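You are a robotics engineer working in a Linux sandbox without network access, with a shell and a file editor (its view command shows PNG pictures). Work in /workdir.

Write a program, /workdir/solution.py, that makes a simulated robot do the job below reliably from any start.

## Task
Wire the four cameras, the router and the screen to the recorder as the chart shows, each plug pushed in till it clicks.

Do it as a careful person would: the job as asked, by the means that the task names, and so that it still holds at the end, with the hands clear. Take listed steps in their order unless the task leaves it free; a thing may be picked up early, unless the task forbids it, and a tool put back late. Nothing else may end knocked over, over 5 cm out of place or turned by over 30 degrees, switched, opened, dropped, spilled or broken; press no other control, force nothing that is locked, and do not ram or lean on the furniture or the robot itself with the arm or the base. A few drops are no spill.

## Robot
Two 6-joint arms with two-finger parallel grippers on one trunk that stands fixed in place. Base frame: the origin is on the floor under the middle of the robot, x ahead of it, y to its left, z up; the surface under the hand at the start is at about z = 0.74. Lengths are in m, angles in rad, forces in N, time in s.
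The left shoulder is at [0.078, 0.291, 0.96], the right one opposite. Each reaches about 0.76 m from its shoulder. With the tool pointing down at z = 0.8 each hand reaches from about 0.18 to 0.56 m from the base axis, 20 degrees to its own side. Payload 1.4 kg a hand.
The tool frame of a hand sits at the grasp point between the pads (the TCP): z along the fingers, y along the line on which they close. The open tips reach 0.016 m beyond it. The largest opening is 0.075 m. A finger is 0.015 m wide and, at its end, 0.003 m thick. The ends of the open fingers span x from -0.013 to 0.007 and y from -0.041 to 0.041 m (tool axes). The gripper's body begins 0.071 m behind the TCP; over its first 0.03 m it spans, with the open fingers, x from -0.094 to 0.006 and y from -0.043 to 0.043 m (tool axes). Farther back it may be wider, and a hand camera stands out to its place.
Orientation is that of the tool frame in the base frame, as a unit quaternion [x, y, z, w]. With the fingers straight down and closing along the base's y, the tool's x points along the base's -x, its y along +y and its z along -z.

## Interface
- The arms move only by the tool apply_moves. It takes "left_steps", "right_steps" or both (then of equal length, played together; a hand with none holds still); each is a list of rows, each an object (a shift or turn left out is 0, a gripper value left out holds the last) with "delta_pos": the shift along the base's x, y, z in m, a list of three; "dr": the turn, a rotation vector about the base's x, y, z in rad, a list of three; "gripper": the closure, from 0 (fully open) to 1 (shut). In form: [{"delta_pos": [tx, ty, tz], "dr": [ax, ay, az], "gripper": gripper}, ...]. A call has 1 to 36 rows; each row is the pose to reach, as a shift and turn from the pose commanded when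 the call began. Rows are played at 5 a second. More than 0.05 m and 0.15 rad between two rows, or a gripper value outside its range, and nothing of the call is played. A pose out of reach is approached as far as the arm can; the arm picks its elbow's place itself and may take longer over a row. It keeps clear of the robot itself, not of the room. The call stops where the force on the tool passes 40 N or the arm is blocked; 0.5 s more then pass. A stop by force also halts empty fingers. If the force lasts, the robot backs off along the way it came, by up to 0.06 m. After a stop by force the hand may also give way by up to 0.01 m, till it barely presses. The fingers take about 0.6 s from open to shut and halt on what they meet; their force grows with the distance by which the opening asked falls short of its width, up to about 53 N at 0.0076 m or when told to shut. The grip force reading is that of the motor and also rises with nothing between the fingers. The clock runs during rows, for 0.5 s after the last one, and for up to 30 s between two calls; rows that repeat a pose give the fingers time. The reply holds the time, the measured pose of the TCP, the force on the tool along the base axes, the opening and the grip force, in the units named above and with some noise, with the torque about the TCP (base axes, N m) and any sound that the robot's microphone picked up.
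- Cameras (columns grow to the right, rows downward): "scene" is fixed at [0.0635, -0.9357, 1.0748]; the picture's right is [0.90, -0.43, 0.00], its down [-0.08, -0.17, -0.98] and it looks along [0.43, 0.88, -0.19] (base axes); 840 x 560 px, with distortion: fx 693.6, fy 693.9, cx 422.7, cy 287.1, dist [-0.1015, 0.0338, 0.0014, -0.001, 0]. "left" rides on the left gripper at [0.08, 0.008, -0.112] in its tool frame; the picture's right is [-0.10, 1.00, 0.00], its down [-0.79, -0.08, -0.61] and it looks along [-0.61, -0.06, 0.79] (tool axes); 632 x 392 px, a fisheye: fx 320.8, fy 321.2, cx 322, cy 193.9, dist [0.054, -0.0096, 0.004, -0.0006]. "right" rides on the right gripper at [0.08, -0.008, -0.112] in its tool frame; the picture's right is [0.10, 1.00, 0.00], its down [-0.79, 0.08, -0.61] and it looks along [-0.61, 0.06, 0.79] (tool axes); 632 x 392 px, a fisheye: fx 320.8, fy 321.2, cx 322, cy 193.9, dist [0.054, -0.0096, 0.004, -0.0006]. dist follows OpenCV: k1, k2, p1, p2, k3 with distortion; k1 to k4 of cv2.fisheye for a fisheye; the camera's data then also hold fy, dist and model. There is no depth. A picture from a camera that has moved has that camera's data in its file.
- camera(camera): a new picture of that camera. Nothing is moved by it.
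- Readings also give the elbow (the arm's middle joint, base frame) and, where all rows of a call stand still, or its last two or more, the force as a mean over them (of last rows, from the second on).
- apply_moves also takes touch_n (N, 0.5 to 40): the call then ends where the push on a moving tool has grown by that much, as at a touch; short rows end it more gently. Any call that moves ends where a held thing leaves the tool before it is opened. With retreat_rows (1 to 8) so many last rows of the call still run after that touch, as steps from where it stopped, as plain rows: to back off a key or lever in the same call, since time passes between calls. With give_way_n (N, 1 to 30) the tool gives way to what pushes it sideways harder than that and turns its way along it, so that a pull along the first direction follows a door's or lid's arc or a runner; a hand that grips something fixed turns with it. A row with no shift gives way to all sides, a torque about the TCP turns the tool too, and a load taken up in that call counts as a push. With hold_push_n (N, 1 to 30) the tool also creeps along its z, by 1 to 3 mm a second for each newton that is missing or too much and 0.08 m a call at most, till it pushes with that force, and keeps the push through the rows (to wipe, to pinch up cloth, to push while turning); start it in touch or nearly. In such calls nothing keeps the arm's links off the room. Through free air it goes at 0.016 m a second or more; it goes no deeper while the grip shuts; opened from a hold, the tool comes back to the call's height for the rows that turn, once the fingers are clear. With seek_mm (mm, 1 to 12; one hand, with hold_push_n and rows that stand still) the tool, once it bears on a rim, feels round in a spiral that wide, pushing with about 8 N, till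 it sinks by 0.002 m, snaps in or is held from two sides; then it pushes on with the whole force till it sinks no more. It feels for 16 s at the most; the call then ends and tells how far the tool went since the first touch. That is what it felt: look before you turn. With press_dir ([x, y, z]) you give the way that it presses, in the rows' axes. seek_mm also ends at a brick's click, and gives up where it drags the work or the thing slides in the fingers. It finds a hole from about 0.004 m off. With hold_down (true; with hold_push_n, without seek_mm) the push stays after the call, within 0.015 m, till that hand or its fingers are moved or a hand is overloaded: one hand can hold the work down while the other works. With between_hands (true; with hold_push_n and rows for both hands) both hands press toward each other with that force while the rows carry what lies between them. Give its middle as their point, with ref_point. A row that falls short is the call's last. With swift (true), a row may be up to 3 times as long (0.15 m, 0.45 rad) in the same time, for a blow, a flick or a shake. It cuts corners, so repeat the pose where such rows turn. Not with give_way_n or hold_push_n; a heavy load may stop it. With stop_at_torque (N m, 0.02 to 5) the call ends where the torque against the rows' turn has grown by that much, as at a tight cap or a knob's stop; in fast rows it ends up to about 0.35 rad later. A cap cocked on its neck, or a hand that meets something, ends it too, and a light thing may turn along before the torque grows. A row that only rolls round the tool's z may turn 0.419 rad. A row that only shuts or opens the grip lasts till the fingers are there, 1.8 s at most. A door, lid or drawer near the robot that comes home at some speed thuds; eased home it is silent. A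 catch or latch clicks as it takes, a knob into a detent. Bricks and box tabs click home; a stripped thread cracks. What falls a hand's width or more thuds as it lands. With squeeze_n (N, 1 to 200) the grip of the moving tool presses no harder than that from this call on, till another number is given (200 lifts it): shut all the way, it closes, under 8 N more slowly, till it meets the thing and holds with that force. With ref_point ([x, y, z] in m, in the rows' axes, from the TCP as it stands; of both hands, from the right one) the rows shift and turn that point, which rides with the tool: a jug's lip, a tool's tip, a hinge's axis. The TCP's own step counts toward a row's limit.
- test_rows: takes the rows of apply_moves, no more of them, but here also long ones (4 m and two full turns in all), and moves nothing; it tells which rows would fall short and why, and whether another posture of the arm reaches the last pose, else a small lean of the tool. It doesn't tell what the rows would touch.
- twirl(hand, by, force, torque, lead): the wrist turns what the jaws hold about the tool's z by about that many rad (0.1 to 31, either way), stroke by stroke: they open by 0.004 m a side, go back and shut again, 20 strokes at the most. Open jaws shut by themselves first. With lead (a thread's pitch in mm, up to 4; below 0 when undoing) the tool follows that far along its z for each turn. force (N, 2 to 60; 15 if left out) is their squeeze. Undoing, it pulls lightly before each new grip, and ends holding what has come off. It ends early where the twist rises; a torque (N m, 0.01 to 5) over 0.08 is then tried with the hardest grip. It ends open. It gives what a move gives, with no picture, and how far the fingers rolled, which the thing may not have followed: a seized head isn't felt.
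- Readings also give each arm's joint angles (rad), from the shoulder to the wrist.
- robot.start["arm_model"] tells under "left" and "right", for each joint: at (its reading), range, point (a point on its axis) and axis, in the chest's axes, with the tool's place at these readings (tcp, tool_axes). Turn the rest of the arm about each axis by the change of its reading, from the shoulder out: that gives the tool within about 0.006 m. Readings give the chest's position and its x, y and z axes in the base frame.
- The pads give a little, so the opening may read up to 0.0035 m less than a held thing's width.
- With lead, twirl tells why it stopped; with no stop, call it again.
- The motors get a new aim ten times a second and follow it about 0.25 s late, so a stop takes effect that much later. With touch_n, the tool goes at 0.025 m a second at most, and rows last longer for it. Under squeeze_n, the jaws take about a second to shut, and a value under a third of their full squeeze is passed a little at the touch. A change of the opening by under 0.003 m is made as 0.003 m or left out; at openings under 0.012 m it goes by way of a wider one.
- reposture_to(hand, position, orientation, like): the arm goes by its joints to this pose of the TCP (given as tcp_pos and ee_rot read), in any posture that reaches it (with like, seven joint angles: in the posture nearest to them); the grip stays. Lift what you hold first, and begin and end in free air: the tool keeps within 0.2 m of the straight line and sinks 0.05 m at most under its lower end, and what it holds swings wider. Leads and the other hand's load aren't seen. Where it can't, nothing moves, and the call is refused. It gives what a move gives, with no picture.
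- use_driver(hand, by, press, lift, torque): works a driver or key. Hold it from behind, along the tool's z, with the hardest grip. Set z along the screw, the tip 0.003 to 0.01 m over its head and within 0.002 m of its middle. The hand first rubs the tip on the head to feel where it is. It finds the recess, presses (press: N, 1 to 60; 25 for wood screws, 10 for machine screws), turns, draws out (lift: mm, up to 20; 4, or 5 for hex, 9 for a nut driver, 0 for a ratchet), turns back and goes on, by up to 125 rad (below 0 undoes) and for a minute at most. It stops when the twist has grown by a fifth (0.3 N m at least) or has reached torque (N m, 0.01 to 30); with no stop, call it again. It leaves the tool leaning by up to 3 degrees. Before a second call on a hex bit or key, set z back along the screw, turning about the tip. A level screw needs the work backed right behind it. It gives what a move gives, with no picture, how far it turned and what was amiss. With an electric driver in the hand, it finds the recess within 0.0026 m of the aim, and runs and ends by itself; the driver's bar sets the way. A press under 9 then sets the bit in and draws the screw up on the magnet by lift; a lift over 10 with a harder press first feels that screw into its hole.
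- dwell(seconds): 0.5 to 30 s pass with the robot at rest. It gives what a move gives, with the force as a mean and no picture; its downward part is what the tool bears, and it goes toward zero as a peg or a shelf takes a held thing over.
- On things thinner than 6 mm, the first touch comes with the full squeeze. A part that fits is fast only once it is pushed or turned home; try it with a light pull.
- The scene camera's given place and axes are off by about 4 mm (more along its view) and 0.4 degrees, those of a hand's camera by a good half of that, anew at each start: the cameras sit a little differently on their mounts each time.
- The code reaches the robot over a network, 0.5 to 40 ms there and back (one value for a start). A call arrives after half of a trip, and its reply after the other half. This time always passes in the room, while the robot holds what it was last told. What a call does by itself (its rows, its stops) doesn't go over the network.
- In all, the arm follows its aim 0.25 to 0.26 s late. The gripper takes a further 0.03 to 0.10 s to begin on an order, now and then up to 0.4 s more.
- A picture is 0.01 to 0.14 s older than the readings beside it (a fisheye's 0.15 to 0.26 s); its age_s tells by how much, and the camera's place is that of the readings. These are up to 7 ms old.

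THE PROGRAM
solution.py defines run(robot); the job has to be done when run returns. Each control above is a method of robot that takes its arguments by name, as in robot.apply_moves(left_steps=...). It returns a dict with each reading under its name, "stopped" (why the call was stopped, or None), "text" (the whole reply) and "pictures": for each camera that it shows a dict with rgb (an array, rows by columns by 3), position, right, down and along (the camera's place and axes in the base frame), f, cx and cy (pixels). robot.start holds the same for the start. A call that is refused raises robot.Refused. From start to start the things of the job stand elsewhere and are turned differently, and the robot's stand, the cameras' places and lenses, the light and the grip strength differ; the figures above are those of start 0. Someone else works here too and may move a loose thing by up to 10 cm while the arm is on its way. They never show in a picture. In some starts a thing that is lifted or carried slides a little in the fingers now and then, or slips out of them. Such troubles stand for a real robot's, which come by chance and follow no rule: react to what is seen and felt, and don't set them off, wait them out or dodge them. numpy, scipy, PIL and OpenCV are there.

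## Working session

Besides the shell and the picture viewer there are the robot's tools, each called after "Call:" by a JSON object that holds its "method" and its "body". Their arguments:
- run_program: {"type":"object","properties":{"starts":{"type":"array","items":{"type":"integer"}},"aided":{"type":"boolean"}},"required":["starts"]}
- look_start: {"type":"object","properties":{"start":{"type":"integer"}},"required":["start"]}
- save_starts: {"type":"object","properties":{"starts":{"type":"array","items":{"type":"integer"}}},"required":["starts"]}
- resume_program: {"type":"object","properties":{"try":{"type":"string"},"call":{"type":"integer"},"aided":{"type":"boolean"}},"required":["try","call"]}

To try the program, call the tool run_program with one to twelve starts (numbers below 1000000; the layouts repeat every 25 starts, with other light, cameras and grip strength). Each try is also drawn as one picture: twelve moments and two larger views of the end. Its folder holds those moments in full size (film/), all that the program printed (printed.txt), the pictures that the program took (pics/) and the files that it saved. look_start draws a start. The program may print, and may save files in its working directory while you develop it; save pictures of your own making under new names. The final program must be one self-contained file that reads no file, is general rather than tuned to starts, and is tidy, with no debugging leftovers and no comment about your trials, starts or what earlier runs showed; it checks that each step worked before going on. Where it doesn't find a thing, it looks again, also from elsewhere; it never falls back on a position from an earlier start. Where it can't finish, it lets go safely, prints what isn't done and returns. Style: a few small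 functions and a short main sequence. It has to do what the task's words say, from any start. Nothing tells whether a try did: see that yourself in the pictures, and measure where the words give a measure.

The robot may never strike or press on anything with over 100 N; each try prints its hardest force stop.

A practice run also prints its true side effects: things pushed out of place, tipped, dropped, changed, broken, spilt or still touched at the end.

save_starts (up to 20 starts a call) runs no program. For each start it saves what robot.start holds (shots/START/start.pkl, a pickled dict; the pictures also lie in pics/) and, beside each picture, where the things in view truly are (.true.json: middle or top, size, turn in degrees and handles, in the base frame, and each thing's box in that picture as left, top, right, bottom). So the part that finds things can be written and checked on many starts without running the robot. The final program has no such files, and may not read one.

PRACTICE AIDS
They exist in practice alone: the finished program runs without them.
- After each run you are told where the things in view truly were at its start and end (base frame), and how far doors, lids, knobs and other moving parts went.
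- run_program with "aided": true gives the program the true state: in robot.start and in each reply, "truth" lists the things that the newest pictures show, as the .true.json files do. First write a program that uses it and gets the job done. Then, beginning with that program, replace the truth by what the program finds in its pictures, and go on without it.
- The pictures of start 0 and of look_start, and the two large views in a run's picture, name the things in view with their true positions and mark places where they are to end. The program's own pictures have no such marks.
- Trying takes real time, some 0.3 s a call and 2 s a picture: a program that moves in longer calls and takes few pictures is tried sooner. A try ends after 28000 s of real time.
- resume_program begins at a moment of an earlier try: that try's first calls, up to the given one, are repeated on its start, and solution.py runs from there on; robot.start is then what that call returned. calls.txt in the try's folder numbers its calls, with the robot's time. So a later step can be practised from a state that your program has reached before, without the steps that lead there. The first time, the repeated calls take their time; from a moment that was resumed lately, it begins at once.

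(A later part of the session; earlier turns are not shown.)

```bash
cd /workdir && cat src/50_arm.py
```

```text
# ---------------------------------------------------------------- moving an arm

class Setback(Exception):
    """A step did not work; the plug has to be looked for anew."""


def fell_short(reply):
    return bool(reply.get("stopped")) or "out of reach" in reply.get("text", "")


class Arm:
    """One arm, moved by true poses in the bench frame."""

    STIFFNESS = np.array([80, 80, 80, 10, 10, 10])         # N m for each rad that a motor lags its aim
    GIVE = np.array([.11, .11, .11, .022, .04, .02])       # how far a link yields for each rad of that lag
    SWAY = .021                                            # the same of the stand, for the wrist's lag
    BACKLASH = np.array([.002, 0, 0, 0, .001, .001])
    LAG = np.array([.0065, .017, .009, .002, .008, .008])  # how far friction holds a moving link back
    TRIM = np.array([.012, .015, .015, .03, .03, .03])     # the most that one move corrects the aim by
    MOST_LAG = .47                                         # beyond this the arm counts as blocked

    def __init__(self, robot, side):
        self.robot, self.side = robot, side
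        self.sign = 1 if side == "left" else -1
        self.model = ArmModel(robot.start, side)
        self.aim = self.motors = self.model.q
        self.slack = np.zeros(6)
        self.clicks = 0
        self.read(robot.start)

    def read(self, reply):
        motors = np.array(reply[self.side + "_joint angles"])[JOINTS]
        position, J = slopes(lambda angles: self.model.read_tool(angles).p, motors)
        motors += J.T @ np.linalg.solve(J @ J.T + .02 * np.eye(3), reply[self.side + "_tcp_pos"] - position)
        if fell_short(reply):
            self.aim = motors
        self.slack = np.clip(self.slack + motors - self.motors, -self.BACKLASH, self.BACKLASH)
        self.motors, self.lag, self.clock = motors, self.aim - motors, reply["t"]
        self.model.moved_to(motors - self.slack - self.GIVE * self.lag, -self.SWAY * self.lag[3])
        self.opening, self.squeeze = reply[self.side + "_width"], reply[self.side + "_grasp_force"]
        self.clicks += any(sound in str(reply.get("heard")) for sound in ("snap", "click"))

    @property
    def tool(self):
        return self.model.tool(self.model.q)

    @property
    def shoulder(self):
        return (self.model.bench().inverse() * Pose(self.model.points[0])).spot

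    def leeway(self, tool):
        return self.model.leeway(self.model.solve(tool))

    def leeway_above(self, tool):
        """The lesser leeway of this pose and of the one aloft over it."""
        leeway = self.leeway(tool)
        return min(leeway, self.leeway(self.aloft(tool))) if leeway > 0 else leeway

    def angles(self, tool):
        """The joint angles for a pose near the present one."""
        q = self.model.solve(tool, self.model.q)
        if q is None:
            raise Setback("the arm does not reach")
        return q

    def aloft(self, tool):
        """The nearest pose above and before this one from which the hand can travel freely."""
        tool = Pose((min(tool.p[0], -.08), tool.p[1], max(tool.p[2], .085)), tool.R)
        tool = tool.shifted(x=-max(0, tool(hand_points(WIDE_OPEN))[:, 0].max() + .005))
        balls = self.model.BALLS
        before, above = ((self.model.bench() * tool)(balls[:, :3])[:, ::2] - self.model.STAND_EDGE).T
        reach = (balls[:, 3] + .015) ** 2 - np.maximum(before, 0) ** 2
        return tool.shifted(z=np.max(np.sqrt(abs(reach)) - above, where=reach > 0, initial=0))

    def picture(self):
        picture = self.robot.camera(camera=self.side)["pictures"][self.side]
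        return View(picture, self.model.camera(), self.model.mount(), self.opening)

    def look(self):
        view = self.picture()
        self.model.learn(view)
        return view

    def rows(self, a, b):
        """Poses from one set of joint angles to another, each no farther from the last than a row may be."""
        end = self.model.read_tool(b)
        step = self.model.read_tool(a).step_to(end)
        if np.linalg.norm(step[:3]) < .049 and np.linalg.norm(step[3:]) < .145:
            return [end]
        return self.rows(a, (a + b) / 2) + self.rows((a + b) / 2, b)

    def play(self, aims, opening=None):
        """Send the motors through these joint angles; tell whether nothing stopped them."""
        poses = [self.model.read_tool(self.aim)]
        for a, b in zip([self.aim] + aims, aims):
            poses += self.rows(a, b)
        grip = {} if opening is None else {"gripper": float(np.clip(1 - opening / WIDE_OPEN, 0, 1))}
        for first in range(0, len(poses) - 1, 36):
            start, *later = poses[first:first + 37]
            rows = [{"delta_pos": (pose.p - start.p).tolist(), "dr": turn_vector(pose.R @ start.R.T).tolist(), **grip}
                    for pose in later]
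            reply = self.robot.apply_moves(**{self.side + "_steps": rows})
            if fell_short(reply):
                break
        self.aim = aims[-1]
        self.read(reply)
        return not fell_short(reply)

    def set_fingers(self, opening):
        self.play([self.aim] * 3, opening)

    def aims_for(self, angles):
        """Aims that lead the joints through these angles by as much as friction holds them back."""
        side, aims = np.clip((self.aim - self.model.q) / self.LAG, -1, 1), []
        for a, b in zip([self.model.q] + angles, angles):
            side = np.clip(side + (b - a) / .0015, -1, 1)
            aims.append(b + side * self.LAG)
        return aims

    def follow(self, angles, opening=None, free=True):
        """Go through these joint angles; what is left over after a move in free air corrects the next."""
        arrived = self.play(self.aims_for(angles + angles[-1:]), opening)
        if arrived and free:
            self.aim = self.aim + .8 * np.clip(self.model.q - angles[-1], -self.TRIM, self.TRIM)
        return arrived

    def glide(self, angles, opening=None, free=True):
        """Go from the first of these joint angles through the others, easing into the last."""
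        end, before = angles[-1], angles[-2:][0]
        return self.follow(angles[1:-1] + [end + share * (before - end) for share in (.4, .1, 0)], opening, free)

    def trace(self, q, path, stride=.035):
        """Joint angles from q along straight lines through these poses, and whether they get to the last."""
        angles, last = [q], self.model.tool(q)
        for goal in path:
            step = last.step_to(goal)
            count = int(max(np.linalg.norm(step[:3]) / stride, np.linalg.norm(step[3:]) / .11) + .95)
            for share in np.linspace(0, 1, max(count, goal is path[-1]) + 1)[1:]:
                q = self.model.solve(last.nudged(step * share), angles[-1])
                if self.model.leeway(q) > .02:
                    angles.append(q)
                elif q is not None and self.model.body_gap(q) < min(0, self.model.body_gap(angles[0])) - .002:
                    return angles, False
            last = goal
        return angles, q is angles[-1]

    def move(self, *path, stride=.035, free=True):
        """Go through these poses in straight lines, as far as the arm can; tell whether it got there."""
        angles, reached = self.trace(self.model.q, path, stride)
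        return self.glide(angles, free=free) and reached

    def route(self, path):
        """Joint angles that lead over everything on the table to the path's first pose and along it, or None."""
        model, start, end = self.model, self.aloft(self.tool), self.aloft(path[0])
        up, over = (Pose((*low.p[:2], high.p[2]), low.R) for low, high in ((self.tool, start), (path[0], end)))
        there = model.solve(end)
        if model.leeway(there) < .03:
            return None
        (leaving, _), (arriving, reached) = self.trace(model.q, (up, start)), self.trace(there, (over, *path))
        count = int(max(abs(there - leaving[-1]).max() / .12, np.linalg.norm(end.p - start.p) / .035))
        crossing = [model.solve(self.aloft(model.tool(q)), q) for q in np.linspace(leaving[-1], there, count + 2)[1:-1]]
        angles = leaving + [q for q in crossing if model.leeway(q) > .02] + arriving
        return [a for a, b in zip(angles, angles[1:]) if abs(a - b).max() > .001] + angles[-1:] if reached else None

    def creep(self, goal, run_up):
        """Come to a pose finely: every joint ends on a slow, steady turn."""
        q = self.angles(goal)
        run = q - self.angles(goal.shifted(*run_up))
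        run = np.copysign(np.maximum(abs(run), .016), run)
        self.follow([q - share * run for share in np.r_[1, np.linspace(1, 0, 8)]])

    def strain(self, point):
        """How far the aims have to lead for this point of the tool to push along x with one newton."""
        lag = slopes(lambda q: self.model.tool(q)(point), self.model.q)[1][0] / self.STIFFNESS
        return lag * (1 + self.GIVE) - self.SWAY * lag[3] * np.eye(6)[1]

    def push(self, poses, point, first, last):
        """Go through these poses, pushing along x at this point with a force that runs from first to last."""
        strain = self.strain(point)
        forces = np.minimum(np.linspace(first, last, len(poses) + 1)[1:], self.MOST_LAG / abs(strain).max())
        aims = self.aims_for([self.angles(pose) for pose in poses])
        return self.play([aim + force * strain for aim, force in zip(aims, forces)])


# ---------------------------------------------------------------- keeping clear

# Boxes (lowest and highest corner) round the devices, the cameras' heads, the screen, the aerials and the chart.
FIXTURES = [((0, -.43, 0), (.3, .41, .075)), ((.013, .26, 0), (.3, .395, .165)), ((.013, -.415, 0), (.3, -.28, .165)),
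            ((.043, -.275, 0), (.3, -.14, .182)), ((.057, .165, 0), (.3, .24, .133)), ((.128, -.43, 0), (.3, .41, .45))]


@lru_cache(None)
def hand_points(opening):
    """Points all over the fingers, the gripper's body and its camera, in the tool frame."""
    points = list(product(np.linspace(-.094, .006, 7), np.linspace(-.043, .043, 7), (-.071, -.101)))
    points += product((-.075, -.045, -.015), (-.03, 0, .03), (-.13, -.16, -.2))
    points += product((.068, .085, .1), (-.022, 0, .022), (-.102, -.118, -.134))
    for z in np.linspace(.016, -.064, 11):
        front = np.interp(-z, (-.016, 0, .035, .057), (-.004, -.013, -.048, -.094))
        thickness = np.interp(-z, (-.016, .056), (.003, .026))
        for share, side, outer in product(np.linspace(0, 1, 6), (-1, 1), (0, 1)):
            y = side * (opening / 2 + outer * thickness * (1 - .6 * share))
            points.append((.006 + share * (front - .006), y, z))
    return np.array(points)


class Cell:
    """Both arms, the sockets that they have filled or begun to fill, and where the loose plugs were last seen."""

    def __init__(self, robot):
        self.arms = [Arm(robot, side) for side in ("left", "right")]
        self.busy = None
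        self.filled, self.begun = set(), set()
        self.last_seen = {}
        self.views = []

    def from_base(self, x):
        """The x in the bench frame of what is this far ahead of the robot's middle."""
        return x - self.arms[0].model.bench().p[0]

    def clearance(self, tool, opening):
        """The least distance from the hand to the devices and to the plugs in them."""
        plugs = [((-.042, SOCKET_Y[name] - .01, .038), (0, SOCKET_Y[name] + .01, .052)) for name in self.filled]
        boxes = np.array(FIXTURES + plugs)
        points = tool(hand_points(round(opening, 3)))[:, None]
        return np.maximum(boxes[:, 0] - points, points - boxes[:, 1]).max(axis=2).min()

    def travel(self, arm, *path, opening=None):
        """Bring a hand to the path's first pose and along it; tell whether it got there."""
        angles = arm.route(path)
        if angles and self.busy is not arm:
            self.park()
            self.busy = arm
        return bool(angles) and arm.glide(angles, opening)

    def look_from(self, arm, pose, opening=WIDE_OPEN):
        """Add the view from this pose to the present views; tell whether the hand got there."""
        arrived = self.travel(arm, arm.aloft(pose), opening=opening)
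        if arrived:
            self.views.append(arm.look())
        return arrived

    def park(self):
        """Take the arm that has been working out of the other's way."""
        if self.busy:
            any(self.travel(self.busy, parked(self.busy)) for _ in range(3))
        self.busy = None


def parked(arm):
    """A pose where a hand is clear of everything."""
    return arm.model.bench().inverse() * tool_pose((.3, arm.sign * .42, .97), arm.sign * .3, .2)


def find_devices(cell, arm):
    """Let an arm find the row of devices and learn its own errors; tell whether it did."""
    for x, y, tilt in ((.31, .16, .7), (.28, .1, .8), (.33, .22, .6), (.26, .2, .9)):
        arm.move(arm.model.bench().inverse() * tool_pose((x, arm.sign * y - .05, .93), 0, tilt))
        if arm.model.find_bench(arm.picture()):
            cell.busy = arm
            for x, y, yaw, tilt in ((-.14, .1, -.8, .6), (-.2, .05, 0, .3), (-.14, .22, .5, .6)):
                cell.look_from(arm, tool_pose((x, arm.sign * y, .13), arm.sign * yaw, tilt))
            cell.park()
            return True
    return False
```

```bash
cd /workdir && cat src/60_pick.py
```

```text
# ---------------------------------------------------------------- finding a plug

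@dataclass
class Job:
    """A socket, the colour of the lead that belongs in it, and how the attempts at it have gone."""
    colour: str
    socket: str
    attempts: int = 0
    laid: bool = False     # whether its plug has been laid down to be taken anew
    failed_part: str = ""  # the part, body or cord, that the last attempt gripped in vain

    @property
    def shape(self):
        return shape_of(self.colour)

    @property
    def other_colours(self):
        return set(CHART) - {self.colour}

    def plug_at(self, depth):
        """The pose of a plug whose nose is this deep in the socket."""
        return Pose((depth - self.shape.nose - self.shape.half[0], SOCKET_Y[self.socket], SOCKET_Z))

    def whims(self):
        """Numbers that spread more widely with each attempt, to -1 and 1, so that other ways get their turn."""
        chance, spread = np.random.default_rng(self.attempts), np.clip(.25 * (self.attempts - 1), 0, 1)
        while True:
            yield chance.uniform(-spread, spread)


def table_spots(cell):
    return (np.arange(cell.from_base(.19), -.02, .003) + 1j * np.arange(-.48, .48, .003)[:, None])


def cord_end(cell, job):
    """Where the lead's cord runs farthest back over the table, as the sighting of a plug that may hide beyond."""
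    spots = table_spots(cell)
    spots = spots[covered(cell.views, [job.colour], flat(spots, .003), 0.) > .5]
    if not len(spots):
        raise Setback("the lead is not in sight")
    end = spots[(spots * np.exp(1.5j * next(job.whims()))).real.argmin()]
    heading = np.angle(end - spots[abs(abs(spots - end) - .025).argmin()])
    return Sighting(level(flat(end + .026 * np.exp(1j * heading), LYING_Z), heading), 0., cell.views[-1])


def survey(cell, job):
    """Look over the table, from one place after another, till the loose plugs of the lead are seen."""
    wanted, goal = len(set(CHART[job.colour]) - cell.filled - cell.begun), SOCKET_Y[job.socket]
    likely = cell.last_seen[job.colour]
    spots = sorted(product((-.17, -.24, -.31), (-.32, -.19, -.06, .06, .19, .32)),
                   key=lambda spot: np.hypot(2 * (spot[0] + .06 - likely.real), spot[1] - likely.imag))
    sightings, cell.views = [], []
    for (x, y), whim in zip(spots, job.whims()):
        arm = cell.arms[bool(y + goal / 3 + .1 * (cell.busy.sign if cell.busy else 0) < 0)]
        farther = excess(cell.from_base(.3), x)
        if cell.look_from(arm, tool_pose((x + farther, y, .14), .4 * whim, max(.3 - 4 * farther, -.2))):
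            sightings = distinct(sightings + spot_plugs(cell.views[-1], job.colour))
        if sum(s.quality > .7 for s in sightings) >= wanted or (sightings and len(cell.views) > 3 + job.attempts):
            break
    return sightings[:wanted]


def find_plug(cell, job):
    """Of the lead's loose plugs, the one that was laid ready or else reaches the socket without looping the lead."""
    sightings = survey(cell, job)
    if not sightings and not any(view.shows_empty(job.socket) for view in cell.views) and job.attempts % 2:
        cell.begun.add(job.socket)
        raise Setback("the plug may be standing in its socket")
    if not sightings:
        return cord_end(cell, job)
    if job.laid:
        return min(sightings, key=lambda s: abs(s.pose.spot - cell.last_seen[job.colour]))
    forward = sum(s.pose.R[:, 0] for s in sightings)
    from_right = sorted(sightings, key=lambda s: np.cross(forward, s.pose.p)[2])
    return from_right[-1] if job.socket == max(CHART[job.colour], key=SOCKET_Y.get) else from_right[0]


# ---------------------------------------------------------------- taking a plug

PAD = np.array([0, 0, .012])  # the spot between the fingertips that holds a plug's middle
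TILTS = (.76, .68, .58, .45, .25, 0, -.3)


@lru_cache(None)
def grip_on(yaw=0., tilt=TILTS[0]):
    """The tool in the frame of the place that it grips."""
    return tool_pose((0, 0, 0), yaw, tilt) * Pose(-PAD)


def can_plug_in(cell, arm, grip, job, margin):
    """Whether this arm, with its tool placed so on the plug, can bring the plug home."""
    along, _, above = grip(PAD)
    if not (abs(along) < .0075 and above < .0045 and .3 < grip.R[0, 2] < .785 and grip.R[1, 1] > 0):
        return False
    home, before = (job.plug_at(depth) * grip for depth in (job.shape.nose, -.05))
    return cell.clearance(home, .026) > margin and min(arm.leeway(home), arm.leeway(arm.aloft(before))) > .1


def arm_for(cell, job):
    """The arm that reaches the socket; of two, the one that is at work."""
    return max(cell.arms, key=lambda arm: (can_plug_in(cell, arm, grip_on(), job, 0), arm is cell.busy))


@dataclass
class Grasp:
    arm: Arm
    opening: float
    yaw: float = 0.
    tilt: float = TILTS[0]
    place: Pose = Pose()  # where the fingers shut, in the plug's frame
    behind: float = 0.    # how far along the cord that is; zero on the plug's body
    direct: bool = False  # whether the plug can go from this grasp into its socket
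    lean: float = 0.      # roll and yaw of the hand against the lying plug, to keep off the devices;
    twist: float = 0.     # the plug comes round to the fingers as they shut

    @property
    def grip(self):
        return grip_on(self.yaw, self.tilt)

    @property
    def part(self):
        return "cord" if self.behind else "body"

    def tool(self, plug, above=0., ahead=0.):
        """The tool at the lying plug, or this far back along its way in and forward along the lead."""
        leaning = plug * self.place * level((ahead, 0, 0), self.twist) * Pose(R=turn([self.lean, 0, 0]))
        tool, up = leaning * self.grip, leaning.R[:, 2]
        sunk = max(0, -tool(hand_points(round(self.opening, 3)))[:, 2].min())
        return tool.shifted(*(above + sunk / up[2]) * up)


def hazard(cell, job, place, width, opening):
    """How much lies where the fingertips would come down, and of other leads that they would catch between them."""
    along, across = np.linspace(-.008, .008, 9), np.arange(width / 2 + .004, opening / 2 + .006, .0015)
    beside = place([(x, side * y, .0035 - place.p[2]) for x in along for y in across for side in (-1, 1)])
    hanging = np.linspace(0, np.interp(place.p[0], (-.14, -.05), (.003, .03)) * bool(cell.filled), 3)
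    between = place(list(product(1.4 * along, (-width / 3, 0, width / 3), .4 * width + hanging)))
    return .08 * covered(cell.views, CHART, beside).sum() \
        + min(9, 50 * covered(cell.views, job.other_colours, between).mean())


def places_to_grip(cell, job, sighting):
    """Cost, opening, place and distance behind the plug for grips on its body, and on its cord to pull it clear."""
    body = 2 * job.shape.half[1]
    places = [(2 + 15 * length, place, length, .007, .022)
              for place, length in cord_places(cell.views, job.colour, sighting.lying)]
    if sighting.quality:
        places += [((along / .008) ** 2 + 40 * (.018 - gap), Pose((along, 0, 0)), 0, body, body + gap)
                   for along in (0, -.004, .004, -.009, .009) for gap in (.018, .012, .008)]
    return [(cost + hazard(cell, job, sighting.lying * place, width, opening), opening, place, length)
            for cost, place, length, width, opening in places]


def grasps(cell, job, sighting):
    """Ways to take the plug, with their costs."""
    whims = job.whims()
    twists = dict(body=(0, -.15, .15, -.3, .3), cord=(0, -.5, .5))
    stances = {part: [(4 * abs(lean) + 2 * abs(twist) + .5 * next(whims), lean, twist)
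                      for lean, twist in product((0, -.15, .15, -.35, .35), twists[part])] for part in twists}
    for cost, opening, place, length in places_to_grip(cell, job, sighting):
        cost += next(whims)
        for arm, yaw, tilt in product(cell.arms, (0, np.pi), TILTS):
            plain = Grasp(arm, opening, yaw, tilt, place, length)
            plain.direct = can_plug_in(cell, arm, place * plain.grip, job, .004)
            effort = 2 * abs(tilt - .7) if plain.direct else 5 + 2 * abs(tilt - .25) + yaw / 4
            effort += 10 * (plain.part == job.failed_part) + .3 * (arm is not cell.busy)
            for awkward, lean, twist in stances[plain.part]:
                yield cost + effort + awkward, replace(plain, opening=opening + .01 * abs(twist), lean=lean, twist=twist)


def best_grasp(cell, job, sighting):
    """The plainest way to take the plug for which there is room and reach."""
    plug, best, least, hopeless = sighting.lying, None, np.inf, set()
    for cost, grasp in sorted(grasps(cell, job, sighting), key=lambda pair: pair[0]):
        arm = grasp.arm
        kind = arm, grasp.yaw, grasp.tilt, grasp.lean, grasp.twist, round(grasp.behind / .03)
        if cost > least or kind in hopeless:
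            continue
        room = min(cell.clearance(grasp.tool(plug, above), grasp.opening) for above in (0, .03, .06))
        leeway = arm.leeway_above(grasp.tool(plug)) if room > .003 else 1
        cost += 8 * excess(.2, leeway) + 100 * excess(.007, room)
        if room < -.008 or leeway < .06:
            hopeless.add(kind)
        elif room > .003 and cost < least:
            best, least = grasp, cost
    if best is None:
        raise Setback("no hand can get at the plug")
    return best


def look_closely(cell, job, sighting):
    """See the plug again from right above it."""
    grasp, plug = best_grasp(cell, job, sighting), sighting.lying
    above = tool_pose((*(plug * grasp.place).p[:2], .09), tool_yaw(grasp.tool(plug)), .25)
    if not any(cell.look_from(grasp.arm, pose, .06) for pose in (above, grasp.tool(plug))):
        raise Setback("the way to the plug is barred")
    again = [s for s in spot_plugs(cell.views[-1], job.colour, plug.p) if abs(s.pose.spot - plug.spot) < .018]
    return (again + [sighting])[0]


def look_last(arm, job, sighting):
    """From just above the plug, see that it is still there; returns its pose, tipped if its cord lifts its rear."""
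    view, plug = arm.look(), sighting.lying
    spine = view.pixels(plug([(x, 0, 0) for x in np.linspace(-.012, .012, 9)]))
    if sample(likeness(view, job.colour), spine).mean() < .2:
        raise Setback("the plug is not where it was seen")
    fit, found = fit_plug([sighting.view, view], job.colour, plug, (.004, .004, .002, .04, .1, .1), (5, 3, 2))
    pitch = np.clip(-fit.R[2, 0] - .05, 0, .12)
    return level(fit.p, fit.heading) * Pose(R=turn([0, pitch, 0])) if found > .45 else plug


def set_down(grasp, plug):
    """Lower the hand round the plug till the fingertips just touch the table."""
    arm, plug = grasp.arm, plug.shifted(z=-.003)
    goal = grasp.tool(plug, -.001)
    arm.move(grasp.tool(plug, .012), goal, stride=.005, free=False)
    miss = goal.p - arm.tool.p
    if np.linalg.norm(miss) > .002:
        arm.move(goal.shifted(*np.clip(miss, -.003, .003)), free=False)


def take(cell, job, sighting):
    """Grip the plug and lift it; by its cord, it is first drawn back from under what lies on it."""
    sighting = look_closely(cell, job, sighting)
    grasp, plug = best_grasp(cell, job, sighting), sighting.lying
    arm, job.failed_part, cell.last_seen[job.colour] = grasp.arm, grasp.part, plug.spot
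    if not cell.travel(arm, grasp.tool(plug, .06), grasp.tool(plug, .025), opening=grasp.opening):
        raise Setback("the way to the plug is barred")
    if grasp.part == "body":
        plug = look_last(arm, job, sighting)
    set_down(grasp, plug)
    between = Pose(arm.tool.inverse()(plug(grasp.place.p)) * (1, 0, 1), grasp.grip.R.T)
    arm.set_fingers(0)
    if not .001 < arm.opening < (2 * job.shape.half[1] + .003 if grasp.part == "body" else .009):
        raise Setback("the fingers did not close on the lead alone")
    drawn = [grasp.tool(plug, above, -.05) for above in (.012, .04)]
    if grasp.part == "body" or min(cell.clearance(tool, .01) for tool in drawn) < .005:
        drawn = [grasp.tool(plug, .04)]
    arm.move(*drawn, stride=.015)
    return Held(job, grasp, plug, between * grasp.place.inverse())


class Held:
    """A plug between the fingers, and where it sits there."""

    def __init__(self, job, grasp, taken_from, in_tool):
        self.job, self.grasp, self.taken_from = job, grasp, taken_from
        self.arm, self.shape, self.views = grasp.arm, job.shape, []
        self.in_camera = self.as_gripped = self.arm.model.mount().inverse() * in_tool

    @property
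    def grip(self):
        return (self.arm.model.mount() * self.in_camera).inverse()

    @property
    def nose(self):
        """The tip of the nose in the tool frame."""
        return self.grip.inverse()((self.shape.half[0] + self.shape.nose, 0, 0))

    @property
    def nose_error(self):
        """Where the tip of the nose is, from the middle of the socket's mouth."""
        return self.arm.tool(self.nose) - (0, SOCKET_Y[self.job.socket], SOCKET_Z)

    @property
    def depth(self):
        return self.nose_error[0]

    def tool_at(self, depth, aside=0., up=0.):
        """The tool's pose that puts the nose so before or into the socket."""
        return self.job.plug_at(depth).shifted(0, aside, up) * self.grip

    def gripped(self):
        return self.arm.squeeze > 15 and .0095 < self.arm.opening < 2 * self.shape.half[1] + .003

    def check(self):
        if not self.gripped():
            raise Setback("the plug slipped out of the fingers")

    def on_edge(self):
        return self.gripped() and self.arm.opening < 2 * self.shape.half[2] + .0005

    def measure(self):
        """See where the plug sits in the fingers; tell whether it was seen well."""
        plug, plainness = see_held(self.views, self.job.colour, self.as_gripped)
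        self.in_camera = plug
        return plainness > .35 and self.as_gripped.step_to(plug)[4] > -.25

    def move_on(self, length):
        """Take the plug to sit this much farther forward, on the same line of sight."""
        sight_line = unit(self.in_camera.p)
        shift = sight_line * length / (sight_line @ self.in_camera.R[:, 0])
        self.as_gripped = self.as_gripped.shifted(*shift)
        self.in_camera = refine_held(self.views, self.job.colour, self.in_camera.shifted(*shift))

    def slip(self, view):
        """How far the plug's rear has moved in the fingers since it was measured."""
        moves, _, scores = rear_fits([view], self.job.colour, self.in_camera, .009, [0])
        return moves[(scores - .06 * (np.linalg.norm(moves, axis=1) > .002)).argmax()]


# ---------------------------------------------------------------- carrying a plug and laying it down

def carry(cell, held, *path):
    """Travel with a plug in short legs, and back again if a cord draws taut; tell whether it got there."""
    arm = held.arm
    angles = arm.route(path) or []
    for first in range(0, len(angles) - 1, 3):
        if not arm.glide(angles[first:first + 4], free=first + 4 >= len(angles)):
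            return False
        if abs(arm.lag).max() > min(.13 + .02 * held.job.attempts, .3):
            cell.travel(arm, held.grasp.tool(held.taken_from, .01))
            raise Setback("a cord holds the plug back")
    return bool(angles)


def elbow_room(cell, job, spots):
    """How far these spots are from other leads, from the cords that hang out of sockets and from the unseen."""
    table = table_spots(cell)
    taken = table[covered(cell.views, job.other_colours, flat(table, .003)) > .4]
    hanging = [complex(x, SOCKET_Y[name]) for name in cell.filled for x in np.arange(-.11, 0, .005)]
    return cKDTree(flat(np.r_[taken, hanging, 0j], 0)).query(flat(spots, 0))[0]


def places_to_lay(cell, held):
    """Poses for a plug, best first: in the open, toward its socket, and handy for the arm that takes it next."""
    job, was, taker = held.job, held.taken_from, arm_for(cell, held.job)
    grid = np.meshgrid(np.arange(-.25, -.075, .012), np.arange(-.35, .351, .0125), np.arange(-3, 3.1, .3))
    x, y, yaw = (values.ravel() for values in grid)
    spot = x + 1j * y
    room = elbow_room(cell, job, spot[:, None] + np.outer(np.exp(1j * yaw), (-.03, -.015, 0, .015))).min(axis=1)
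    cost = 150 * excess(.04, room) + 25 * excess(.05, abs(spot - was.spot)) + 4 * abs(spot - was.spot)
    cost += 3 * abs(spot - complex(-.14, SOCKET_Y[job.socket] + .1 * next(job.whims())))
    cost += .6 * abs(wrap(yaw - was.heading)) + 3 * excess(abs(wrap(yaw - np.angle(spot - taker.shoulder))), .5)
    cost += 40 * excess(cell.from_base(.35), x)
    for arm in {taker, held.arm}:
        cost += 60 * excess(abs(spot - arm.shoulder), .44)
    for socket in cell.filled & set(CHART[job.colour]):
        anchor = complex(-.04, SOCKET_Y[socket])
        cost += 80 * excess(abs(spot - anchor), max(abs(was.spot - anchor), .25 if held.grasp.behind else .36))
    return (level((x[k], y[k], LYING_Z + .002), yaw[k]) for k in np.argsort(cost))


def way_down(cell, held):
    """Poses of the tool that lay the plug in a good place; one that was gripped on edge is rolled flat."""
    arm, grasp, barred = held.arm, held.grasp, Counter()
    roll = held.on_edge() * (-1.) ** held.job.attempts
    for plug, lean in product(places_to_lay(cell, held), (roll, -roll) if roll else (0,)):
        barred[plug.heading, lean] += 1
        if barred[plug.heading, lean] > 20 and barred[plug.heading, lean] % 15:
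            continue
        laying = Grasp(arm, .03, grasp.yaw, min(grasp.tilt, .58), Pose((-grasp.behind, 0, 0)), lean=lean)
        way = [laying.tool(plug, 0, ahead).shifted(z=z)
               for ahead, z in ((.04 if grasp.behind else -.03, .025), (0, .015), (0, 0))]
        if all(cell.clearance(tool, .03) > .01 and arm.leeway_above(tool) > .1 for tool in way[::2]) and arm.route(way):
            return way
    raise Setback("there is no place to lay the plug")


def let_go(arm):
    arm.set_fingers(arm.opening + .012)
    arm.move(arm.tool.shifted(z=.035), stride=.012)


def lay_down(cell, held):
    """Lay the plug down where it can be taken better, after a look at that place."""
    arm = held.arm
    carry(cell, held, arm.aloft(way_down(cell, held)[0]))
    cell.views.append(arm.look())
    *way, end = way_down(cell, held)
    if not (carry(cell, held, *way) and arm.move(end, stride=.006, free=False)):
        raise Setback("the plug could not be laid where it should")
    let_go(arm)
    cell.last_seen[held.job.colour] = end.spot + held.grasp.behind * np.exp(1j * (tool_yaw(end) - held.grasp.yaw))
    held.job.laid = True
```

```bash
cd /workdir && cat src/70_insert.py src/80_main.py
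```

```text
# ---------------------------------------------------------------- plugging in

def inspect(cell, held):
    """See the plug against two patches of the table; tell whether it sits well in the fingers."""
    arm, held.views = held.arm, []
    (x, y, _), yaw = arm.tool.p, tool_yaw(arm.tool)
    for z, tilt, swing in ((.085, .3, 0), (.1, .4, .25)):
        heading = yaw - np.copysign(swing, yaw)
        pose = tool_pose((min(x, -.05 - .12 * np.cos(heading)), y, z), heading, tilt)
        if not carry(cell, held, arm.aloft(pose)):
            carry(cell, held, arm.aloft(Pose(pose.p, arm.tool.R)))
        held.check()
        held.views.append(arm.look())
    return not held.on_edge() and held.measure() and can_plug_in(cell, arm, held.grip, held.job, -.001)


def feed(held, offset, depth, force):
    """Bring the nose straight forward to this depth, or lightly against what it meets on the way."""
    arm, error = held.arm, held.nose_error
    goals = [arm.tool.shifted(*(x, *offset) - error) for x in np.linspace(error[0], depth, 10)[1:]]
    aims = [arm.aim + arm.angles(goal) - arm.model.q for goal in goals]
    arm.play(aims + [aims[-1] + share * force * arm.strain(held.nose) for share in (.5, 1, 1)])
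    held.check()


def feel_front(held, aside):
    """Touch the device beside the socket, to learn how far the nose stands out; tell whether it was felt."""
    feed(held, (aside, 0), .008, 2)
    held.arm.look()
    depth = held.depth
    held.move_on(-depth)
    return abs(depth) < .01


def line_up(held, offset):
    """Bring the nose to just before the socket's mouth; tell whether the plug still sits as it did."""
    for _ in range(4):
        held.arm.creep(held.tool_at(-.004, *offset), (-.016, 0, 0))
        held.check()
        if np.linalg.norm(held.slip(held.arm.look())) > .0013:
            return False
        if all(abs(held.nose_error[1:] - offset) < (.0006, .001)):
            break
    return True


def enter(held, offset):
    """Feed the nose in; if too high, it slides down the front into the socket.  Tell whether it may be in."""
    feed(held, offset, .01, 2)
    depth, _, height = held.nose_error
    return depth > .001 and -.004 < height < .006


def square_up(held):
    """With the nose in the socket, take the plug to lie on the line from its rear face to the socket's middle."""
    held.check()
    held.in_camera = held.in_camera.shifted(*held.slip(held.arm.look()))
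    pitch = held.nose_error[2] / (2 * held.shape.half[0] + held.shape.nose)
    held.in_camera = tipped(held.in_camera, held.shape, .7 * pitch)
    return abs(pitch) < .15


def rocked(held, plug, angle):
    """Poses of the tool that rock the plug once about its nose, up and down and a little from side to side."""
    nose = Pose((held.shape.half[0] + held.shape.nose, 0, 0))
    phases = np.linspace(0, 2 * np.pi, 11 if angle else 5)[1:]
    turns = [Pose(R=turn([0, angle * np.sin(phase), angle / 2 * np.sin(2 * phase)])) for phase in phases]
    return [plug * nose * rock * nose.inverse() * held.grip for rock in turns]


def press_home(held):
    """Push ever harder till the plug clicks or goes no deeper; tell whether it is home."""
    arm, clicks, force = held.arm, held.arm.clicks, 2
    pushes = (6, 0), (10, 0), (13, 0), (16, 0), (16, .03), (19, .03), (22, .04), (24, .02)
    for harder, rock in pushes:
        if arm.clicks > clicks or not square_up(held):
            break
        force = harder * arm.push(rocked(held, held.job.plug_at(held.depth + .002), rock), held.nose, force, harder)
        if not force or (force >= 10 and held.depth < .001):
            break
    arm.push([arm.tool] * 5, held.nose, force, 0)
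    return held.depth > .005 if arm.clicks > clicks else force == pushes[-1][0] and held.depth > held.shape.nose - .003


def draw_out(held):
    """Draw the nose straight back from the socket."""
    for force in (0, -4):
        depths = np.linspace(max(held.depth, -.014), -.014, 6)
        held.arm.push([held.tool_at(depth) for depth in depths], held.nose, 0, force)
        if held.depth < -.003:
            break
    held.arm.push([held.arm.tool] * 3, held.nose, 0, 0)
    held.check()
    if held.depth > -.003:
        raise Setback("the plug sticks in the socket")


def leave_home(cell, held):
    """Let go of a plug that is home, and see that it stays."""
    let_go(held.arm)
    cell.begun.discard(held.job.socket)
    if held.arm.look().shows_empty(held.job.socket):
        raise Setback("the plug came out again")
    cell.filled.add(held.job.socket)


def plug_in(cell, held):
    """Carry the plug to its socket, push it home and let go; tell whether that was done."""
    socket = held.job.socket
    aside = -np.copysign(.009, SOCKET_Y[socket])
    for offset in ((0, .001), (0, .0025), (0, -.0005)):
        if not inspect(cell, held):
            return False
        if not carry(cell, held, held.tool_at(-.028, aside), held.tool_at(-.012, aside)):
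            continue
        held.arm.look()
        if feel_front(held, aside) and line_up(held, offset):
            cell.begun.add(socket)
            if enter(held, offset) and press_home(held):
                leave_home(cell, held)
                return True
        draw_out(held)
        cell.begun.discard(socket)
    return False


def press_again(cell, job):
    """Grip a plug that stands in its socket and push it home; if it will not go, lay it down to start afresh."""
    grasp = Grasp(arm_for(cell, job), .034)
    arm, plug = grasp.arm, job.plug_at(job.shape.nose - .001)
    if not cell.travel(arm, grasp.tool(plug, .025), opening=grasp.opening):
        raise Setback("the way to the socket is barred")
    arm.look()
    arm.creep(grasp.tool(plug, -.001), (0, 0, .01))
    in_tool = Pose(arm.tool.inverse()(plug.p) * (1, 0, 1), grasp.grip.R.T)
    arm.set_fingers(0)
    held = Held(job, grasp, plug.shifted(-.1, 0, -.035), in_tool)
    if not held.gripped():
        cell.begun.discard(job.socket)
        raise Setback("no plug stands in the socket")
    if press_home(held):
        return leave_home(cell, held)
    draw_out(held)
    cell.begun.discard(job.socket)
    lay_down(cell, held)

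# ---------------------------------------------------------------- the job

PATIENCE = 5000  # seconds after which no more attempts are begun


def release(cell):
    """After a setback, lower and let go whatever is between the fingers."""
    arm = cell.busy
    if arm and arm.squeeze > 15:
        low = Pose((*arm.tool.p[:2], .04), arm.tool.R)
        if arm.opening > .001 and arm.tool.p[2] > .07 and cell.clearance(low, .03) > .005:
            arm.move(low, stride=.015)
        let_go(arm)


def attempt(cell, job):
    """Plug a loose end of the lead in, or at least lay it where it can be taken better."""
    held = take(cell, job, find_plug(cell, job))
    if not (held.grasp.direct and held.gripped() and plug_in(cell, held)):
        lay_down(cell, held)
    job.failed_part = ""


def connect(cell, job):
    """Work at a socket for a few attempts; tell whether its plug is home without a lead having been moved."""
    undisturbed = True
    for _ in range(7):
        if job.socket in cell.filled or max(arm.clock for arm in cell.arms) > PATIENCE:
            break
        try:
            if job.socket in cell.begun:
                press_again(cell, job)
            else:
                undisturbed = False
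                attempt(cell, job)
        except Setback as setback:
            print(f"{job.colour} lead to {job.socket}: {setback}")
            release(cell)
        job.attempts += 1
    return undisturbed and job.socket in cell.filled


def jobs_in_order(cell):
    """One end of the two leads under the sockets comes first; then the leads from the farthest on.

    A plugged lead loops back over the table, and would bury the plugs behind it.
    """
    for colour in CHART:
        places = [s.pose.p[:2] for view in cell.views for s in spot_plugs(view, colour) if s.quality > .62]
        cell.last_seen[colour] = complex(*np.median(places or [(-.25, 0)], axis=0))
    leads = sorted(CHART, key=lambda colour: cell.last_seen[colour].real)
    jobs = [Job(colour, socket) for colour in leads for socket in CHART[colour]]
    return jobs[-4::2] + jobs[:-4] + jobs[-3::2]


def seen_home(views, job):
    """Whether the views plainly show the plug fully in its socket."""
    home = job.plug_at(job.shape.nose)
    near = [view for view in views if len(view.marks) > 3 and abs(view.pose.p[1] - home.p[1]) < .2]
    if not near:
        return False
    plug, found = fit_plug(near, job.colour, home, (.003, .0005, .0005, .02, .02, .02), (3, 2, 2))
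    return found > .4 and home.p[0] - plug.p[0] < .001


def check_seats(cell, jobs):
    """Look along the row of devices; a plug that is not seen to be fully in has to be pressed again."""
    cell.views = []
    for y in (.39, .28, .17, .06, -.06, -.17, -.28, -.39):
        cell.look_from(cell.arms[y < 0], tool_pose((-.13, y, .13), 0, .5))
    doubtful = {job.socket for job in jobs if job.socket in cell.filled and not seen_home(cell.views, job)}
    cell.filled -= doubtful
    cell.begun |= doubtful


def run(robot):
    cell = Cell(robot)
    for arm in cell.arms:
        arm.move(parked(arm))
    if all(find_devices(cell, arm) for arm in cell.arms):
        jobs = jobs_in_order(cell)
        for rounds_left in reversed(range(8)):
            if all([connect(cell, job) for job in jobs]) or not rounds_left:
                break
            check_seats(cell, jobs)
        cell.park()
    for socket in sorted(set(SOCKET_Y) - cell.filled):
        print(f"not done: no plug is home in {socket}")
```

```bash
cd /workdir && cat exp6.py hooks.py tracer.py stub.py build.sh; cat t30.py; cat ed.py
```

```text
from exp3 import *
def end_on(arm,shape,roll,back=0.):
    return Pose(R=turn([roll*arm.sign,0,0]))*tool_pose((shape.half[0]+.018+back,0,0),np.pi,np.pi/2)
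def body(cell):
    job=[j for j in cell.order if j.socket=='JETTY'][0]; job.attempts=0
    plug=find_plug(cell,job).lying; H,arm=cell.arms; sc=lambda: arm.robot.camera(camera='scene')
    def pic(tag):
        for a in (arm,H): v=a.look(); snap('x'+tag,v,[],(a.tool(PAD),(160,130)),2)
        sc()
    g=Grasp(arm,.032,0,.25)
    assert cell.travel(arm,g.tool(plug,.04),g.tool(plug,.025),opening=g.opening); arm.look()
    set_down(g,plug); between=Pose(arm.tool.inverse()(plug.p+(0,0,.0015))*(1,0,1),g.grip.R.T); arm.set_fingers(0); log('width',arm.opening)
    arm.move(g.tool(plug,.04)); held=Held(job,g,plug,between)
    P=arm.model.bench().inverse()*Pose((.36,-.04,.91),turn([0,0,1.57])@turn([0,-.4,0]))
    assert carry(cell,held,P*held.grip); arm.move(P*held.grip)
    P=arm.tool*held.grip.inverse()
    r=H.route([P*end_on(H,job.shape,0,.05)]); assert r and H.glide(r,.026); pic('far')
    for b in (.02,.01,0):
        ok=H.move(P*end_on(H,job.shape,0,b),stride=.01); log('approach',b,ok,(P.inverse()*H.tool).p*1000)
        if not ok: pic('stop'); return
    pic('near'); H.set_fingers(0); log('H',H.opening,H.squeeze); arm.set_fingers(.032); pic('held')
    log(H.move(P*end_on(H,job.shape,np.pi/2)),(P.inverse()*H.tool).p*1000); pic('rolled')
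    g=Grasp(arm,.032); log(arm.move(P*g.grip),arm.move(P*g.grip)); pic('tilted'); arm.set_fingers(0); log('T',arm.opening)
    H.set_fingers(.026); log(H.move(P*end_on(H,job.shape,np.pi/2,.06))); H.glide(H.route([parked(H)]))
    held=Held(job,g,plug,g.grip.inverse())
    plug_in(cell,held)
@after(core.Arm,'look')
def _(v,arm):
    LAST[0]=v; os.makedirs('views',exist_ok=True)
    pickle.dump(dict(side=arm.side,pose=(v.pose.p,v.pose.R),mount=(v.mount.p,v.mount.R),opening=v.opening,marks=v.marks,focal=v.focal,centre=v.centre,lens=v.lens,png=cv2.imencode('.png',v.rgb)[1]),open(f'views/{R[0].n+R[0].n0:04d}.pkl','wb'))
@after(core,'find_devices')
def _(r,cell,arm): log('devices',arm.side,r,arm.model.state[:9]*1000)
@after(core,'spot_plugs')
def _(r,v,col,near=None):
    log('spot',col,'marks',len(v.marks),[f'{s.pose.p*1000} {np.degrees(s.pose.heading):.0f} q{s.quality:.2f}' for s in r]); snap('spot_'+col,v,[(col,s.pose,'%.2f'%s.quality) for s in r])
@after(core,'best_grasp')
def _(g,cell,job,s): log('grasp',g.arm.side[0],f'at {(s.pose.p[:2]*1000).round()} {np.degrees(s.pose.heading):.0f} q{s.quality:.2f}','D' if g.direct else 'IND','%.0f'%(g.place.p[0]*1000),'t%.2f'%np.arcsin(g.grip.R[0,2]),'rev'*int(g.grip.R[1,1]<0),f'l{g.lean} w{g.twist} o{g.opening*1000:.0f}','leeway %.2f room %.3f hazard %.1f'%(g.arm.leeway(g.tool(s.lying)),cell.clearance(g.tool(s.lying),g.opening),hazard(cell,job,s.lying,2*job.shape.half[1],2*job.shape.half[1]+.012)))
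FIT=[None]
@after(core,'fit_plug')
def _(r,views,col,*a,**k):
    FIT[0]=r
    if r[0].p[2]>.03: log('seat',col,r[0].p*1000,'%.2f'%r[1],len(views))
    elif len(views)>1: log('refined',show(r[0]),'%.2f'%r[1],'marks',len(views[-1].marks)); snap('hover_'+col,views[-1],[(col,r[0],'%.2f'%r[1])],(r[0].p,(200,130)),2)
from t12 import heldim
def gs(g): return f"pad {g(PAD)*1000} tilt {np.arcsin(g.R[0,2]):.2f}"
@after(core.Held,'__init__')
def _(r,h,*a): log('shut',h.arm.opening,h.arm.squeeze,gs(h.grip),'tipz %.1f'%(1000*h.arm.tool(hand_points(.016))[:,2].min()))
def hsnap(tag,v,col,P,t):
    cv2.imwrite(f'dbg/{R[0].n+R[0].n0:04d}_{tag}_{col}.jpg',heldim(v,col,P,[f'{R[0].n+R[0].n0} {tag}',t]),[1,92])
@after(core,'see_held')
def _(r,vs,col,E):
    d=E.step_to(r[0]); log('measure %.2f'%r[1],d[:3]*1000,np.degrees(d[3:]),gs((vs[0].mount*r[0]).inverse())); hsnap('held',vs[-1],col,r[0],'%.2f'%r[1])
@after(core.Held,'slip')
def _(r,h,v):
    log('   slip',r@h.in_camera.R*1000,'marks',len(v.marks),'nose',h.arm.tool(h.nose)*1000); hsnap('slip',v,h.job.colour,h.in_camera.shifted(*r),'')
@after(core.Arm,'push')
def _(r,arm,poses,point,f0,f1): log('   push',f1,'nose',arm.tool(point)*1000,'ang',np.degrees(turn_vector(arm.tool.R@poses[-1].R.T)),arm.reply[arm.side+'_ft_force'])
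@after(core.Arm,'read')
def _(r,arm,reply): arm.reply=reply
@after(core,'enter')
def _(r,h,o): log('enter',r,o,h.nose_error*1000,h.arm.reply[h.arm.side+'_ft_force'])
@after(core,'press_home')
def _(r,h): log('press',r,h.nose_error*1000)
@after(core,'plug_in')
def _(r,cell,h): log('PLUGGED' if r else 'FAILED',h.job.socket)
@after(core,'press_again')
def _(r,cell,job): log('REPRESSED',job.socket,job.socket in cell.filled)
@after(core,'lay_down')
def _(r,cell,h,*a): log('laid',show(h.arm.tool*h.grip.inverse()))
@after(core.Arm,'move')
def _(r,arm,*p,**k):
    if not r: log('move failed',arm.side,show(p[-1]))
@after(core.Arm,'follow')
def _(r,arm,angles,*p,**k):
    e=arm.model.q-angles[-1]
    if abs(e).max()>.045: log('   off',(e*1000).round(),arm.reply[arm.side+'_ft_force'],'tcp',arm.tool.p*1000)
@after(core.Held,'move_on')
def _(r,h,l): log('felt %.1f'%(l*1000))
@after(core,'draw_out')
def _(r,h): log('drawn',r,h.nose_error*1000)
@after(core,'jobs_in_order')
def _(r,cell): log('order',[j.socket for j in r]); cell.order=r
@after(core,'check_seats')
def _(r,cell,jobs): log('doubtful',cell.begun,'open',set(SOCKET_Y)-cell.filled-cell.begun)
@after(core,'carry')
def _(r,cell,h,*p):
    if not r: log('carry failed',h.arm.side,show(p[-1]))
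@after(core,'way_down')
def _(r,cell,h): log('way down',r[-1].p*1000,'%.0f'%np.degrees(tool_yaw(r[-1])),'room %.0f'%(1000*elbow_room(cell,h.job,np.array(r[-1].spot))))
@after(core.Cell,'travel')
def _(r,cell,arm,*p,**k):
    if not r: log('travel failed',arm.side,show(p[-1]))
"""Development tracing: wraps functions of core, logs, saves overlays and resume states."""
import sys,os,pickle,time,functools,json
from dev import *
import core
LIMIT=float(open('/workdir/tmp/limit').read()); R=[None]; LAST=[None]; CELL=[None]
def log(*a): print(f'[{R[0].n+R[0].n0:4d} {R[0].t:6.1f}]',*a)
def snap(tag,view,items,box=None,scale=1):
    os.makedirs('dbg',exist_ok=True); im=overlay(view,items,scale,box); cv2.putText(im,f'{R[0].n+R[0].n0} {tag}',(3,14),0,.5,(0,255,0),1)
    cv2.imwrite(f'dbg/{R[0].n+R[0].n0:04d}_{tag}.jpg',im,[1,92])
def after(owner,name):
    def deco(g):
        f=getattr(owner,name,None)
        if f is None: return
        @functools.wraps(f)
        def w(*a,**k):
            r=f(*a,**k)
            try: g(r,*a,**k)
            except Exception as e: print('trace error',name,repr(e))
            return r
        setattr(owner,name,w)
    return deco
exec(open('/workdir/hooks.py').read())
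def save(cell,i):
    cell.views=[]
    for a in cell.arms: a.robot=None; a.reply={k:v for k,v in a.reply.items() if k!='pictures'}
    pickle.dump((cell,i),open(f'state_{R[0].moved+R[0].n0}.pkl','wb'))
    for a in cell.arms: a.robot=R[0]
def main(robot,body=None):
    sys.stdout=open('out.txt','w',buffering=1); robot=R[0]=Logged(robot); robot.n0=0; t0=time.time()
    f=core.connect; count=[0]; depth=[0]
    core.PATIENCE=LIMIT
    def connect(cell,job):
        if robot.t>LIMIT or job.socket in cell.filled: return True
        CELL[0]=cell; save(cell,cell.order.index(job)); log('=====',count[0],(job.colour,job.socket),{},'resume at',robot.moved+robot.n0); count[0]+=1; return f(cell,job)
    core.connect=connect
    if not {'left','right'}<=set(robot.start.get('pictures',{})):
        p=open('/workdir/tmp/resume').read().split(); cell,i=pickle.load(open(p[0],'rb')); robot.n0=int(p[0].split('_')[-1][:-4]); count[0]=i
        for a in cell.arms: a.robot=robot; a.read(robot.start)
        if body: body(cell)
        else:
            for job in cell.order[i:i+int(p[1]) if len(p)>1 else None]: core.connect(cell,job)
    else: core.run(robot)
    log('END real %.0f cpu %.0f'%(time.time()-t0,time.process_time()),'missing',set(SOCKET_Y)-CELL[0].filled if CELL[0] else '?')
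import sys; sys.path.insert(0,'/workdir')
import tracer
def run(robot): tracer.main(robot)
cat /workdir/src/*.py > /workdir/core.py
from dev import *
from scipy.optimize import minimize
cell,i=pickle.load(open('runs/018_start45/state_821.pkl','rb'))
np.set_printoptions(precision=2)
H,T=cell.arms
for a in cell.arms: a.model.state[:6]=0
def helper(roll,tilt): return Pose(R=turn([roll,0,0]))*Pose((.02,0,0))*grip_on(0,tilt)
def parts(v,r0,r1,ht):
    P=T.model.bench().inverse()*Pose(v[:3],Rotation.from_euler('ZYX',v[3:]).as_matrix())
    return [T.leeway(P*grip_on(0,t)) for t in (.3,.76)]+[H.leeway(P*Pose((d,0,0))*helper(r,ht)) for r in (r0,r1) for d in (0,.05)]
rng=np.random.default_rng(0)
for ht in (-1.57,):
  for r0,r1 in ((0,1.57),(0,-1.57),(3.14,1.57),(3.14,4.71)):
    for z in (.88,.95):
      best=[]
      for k in range(250):
        v=np.r_[rng.uniform(.28,.38),rng.uniform(-.08,.0),z,rng.uniform(0,2),rng.uniform(-1,.3),rng.uniform(-.8,.8)]
        best.append((min(parts(v,r0,r1,ht)),k,v))
      s,_,v=max(best); print(ht,r0,r1,'%.2f'%s,v,np.array(parts(v,r0,r1,ht)),sum(b[0]>.1 for b in best))
def edit(p,*pairs):
    s=open(p).read()
    for a,b in pairs:
        assert s.count(a)==1,(p,a,s.count(a)); s=s.replace(a,b)
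    open(p,'w').write(s)
def between(p,a,b,new):
    s=open(p).read(); i=s.index(a); j=s.index(b,i) if b else len(s); open(p,'w').write(s[:i]+new+s[j:])
```

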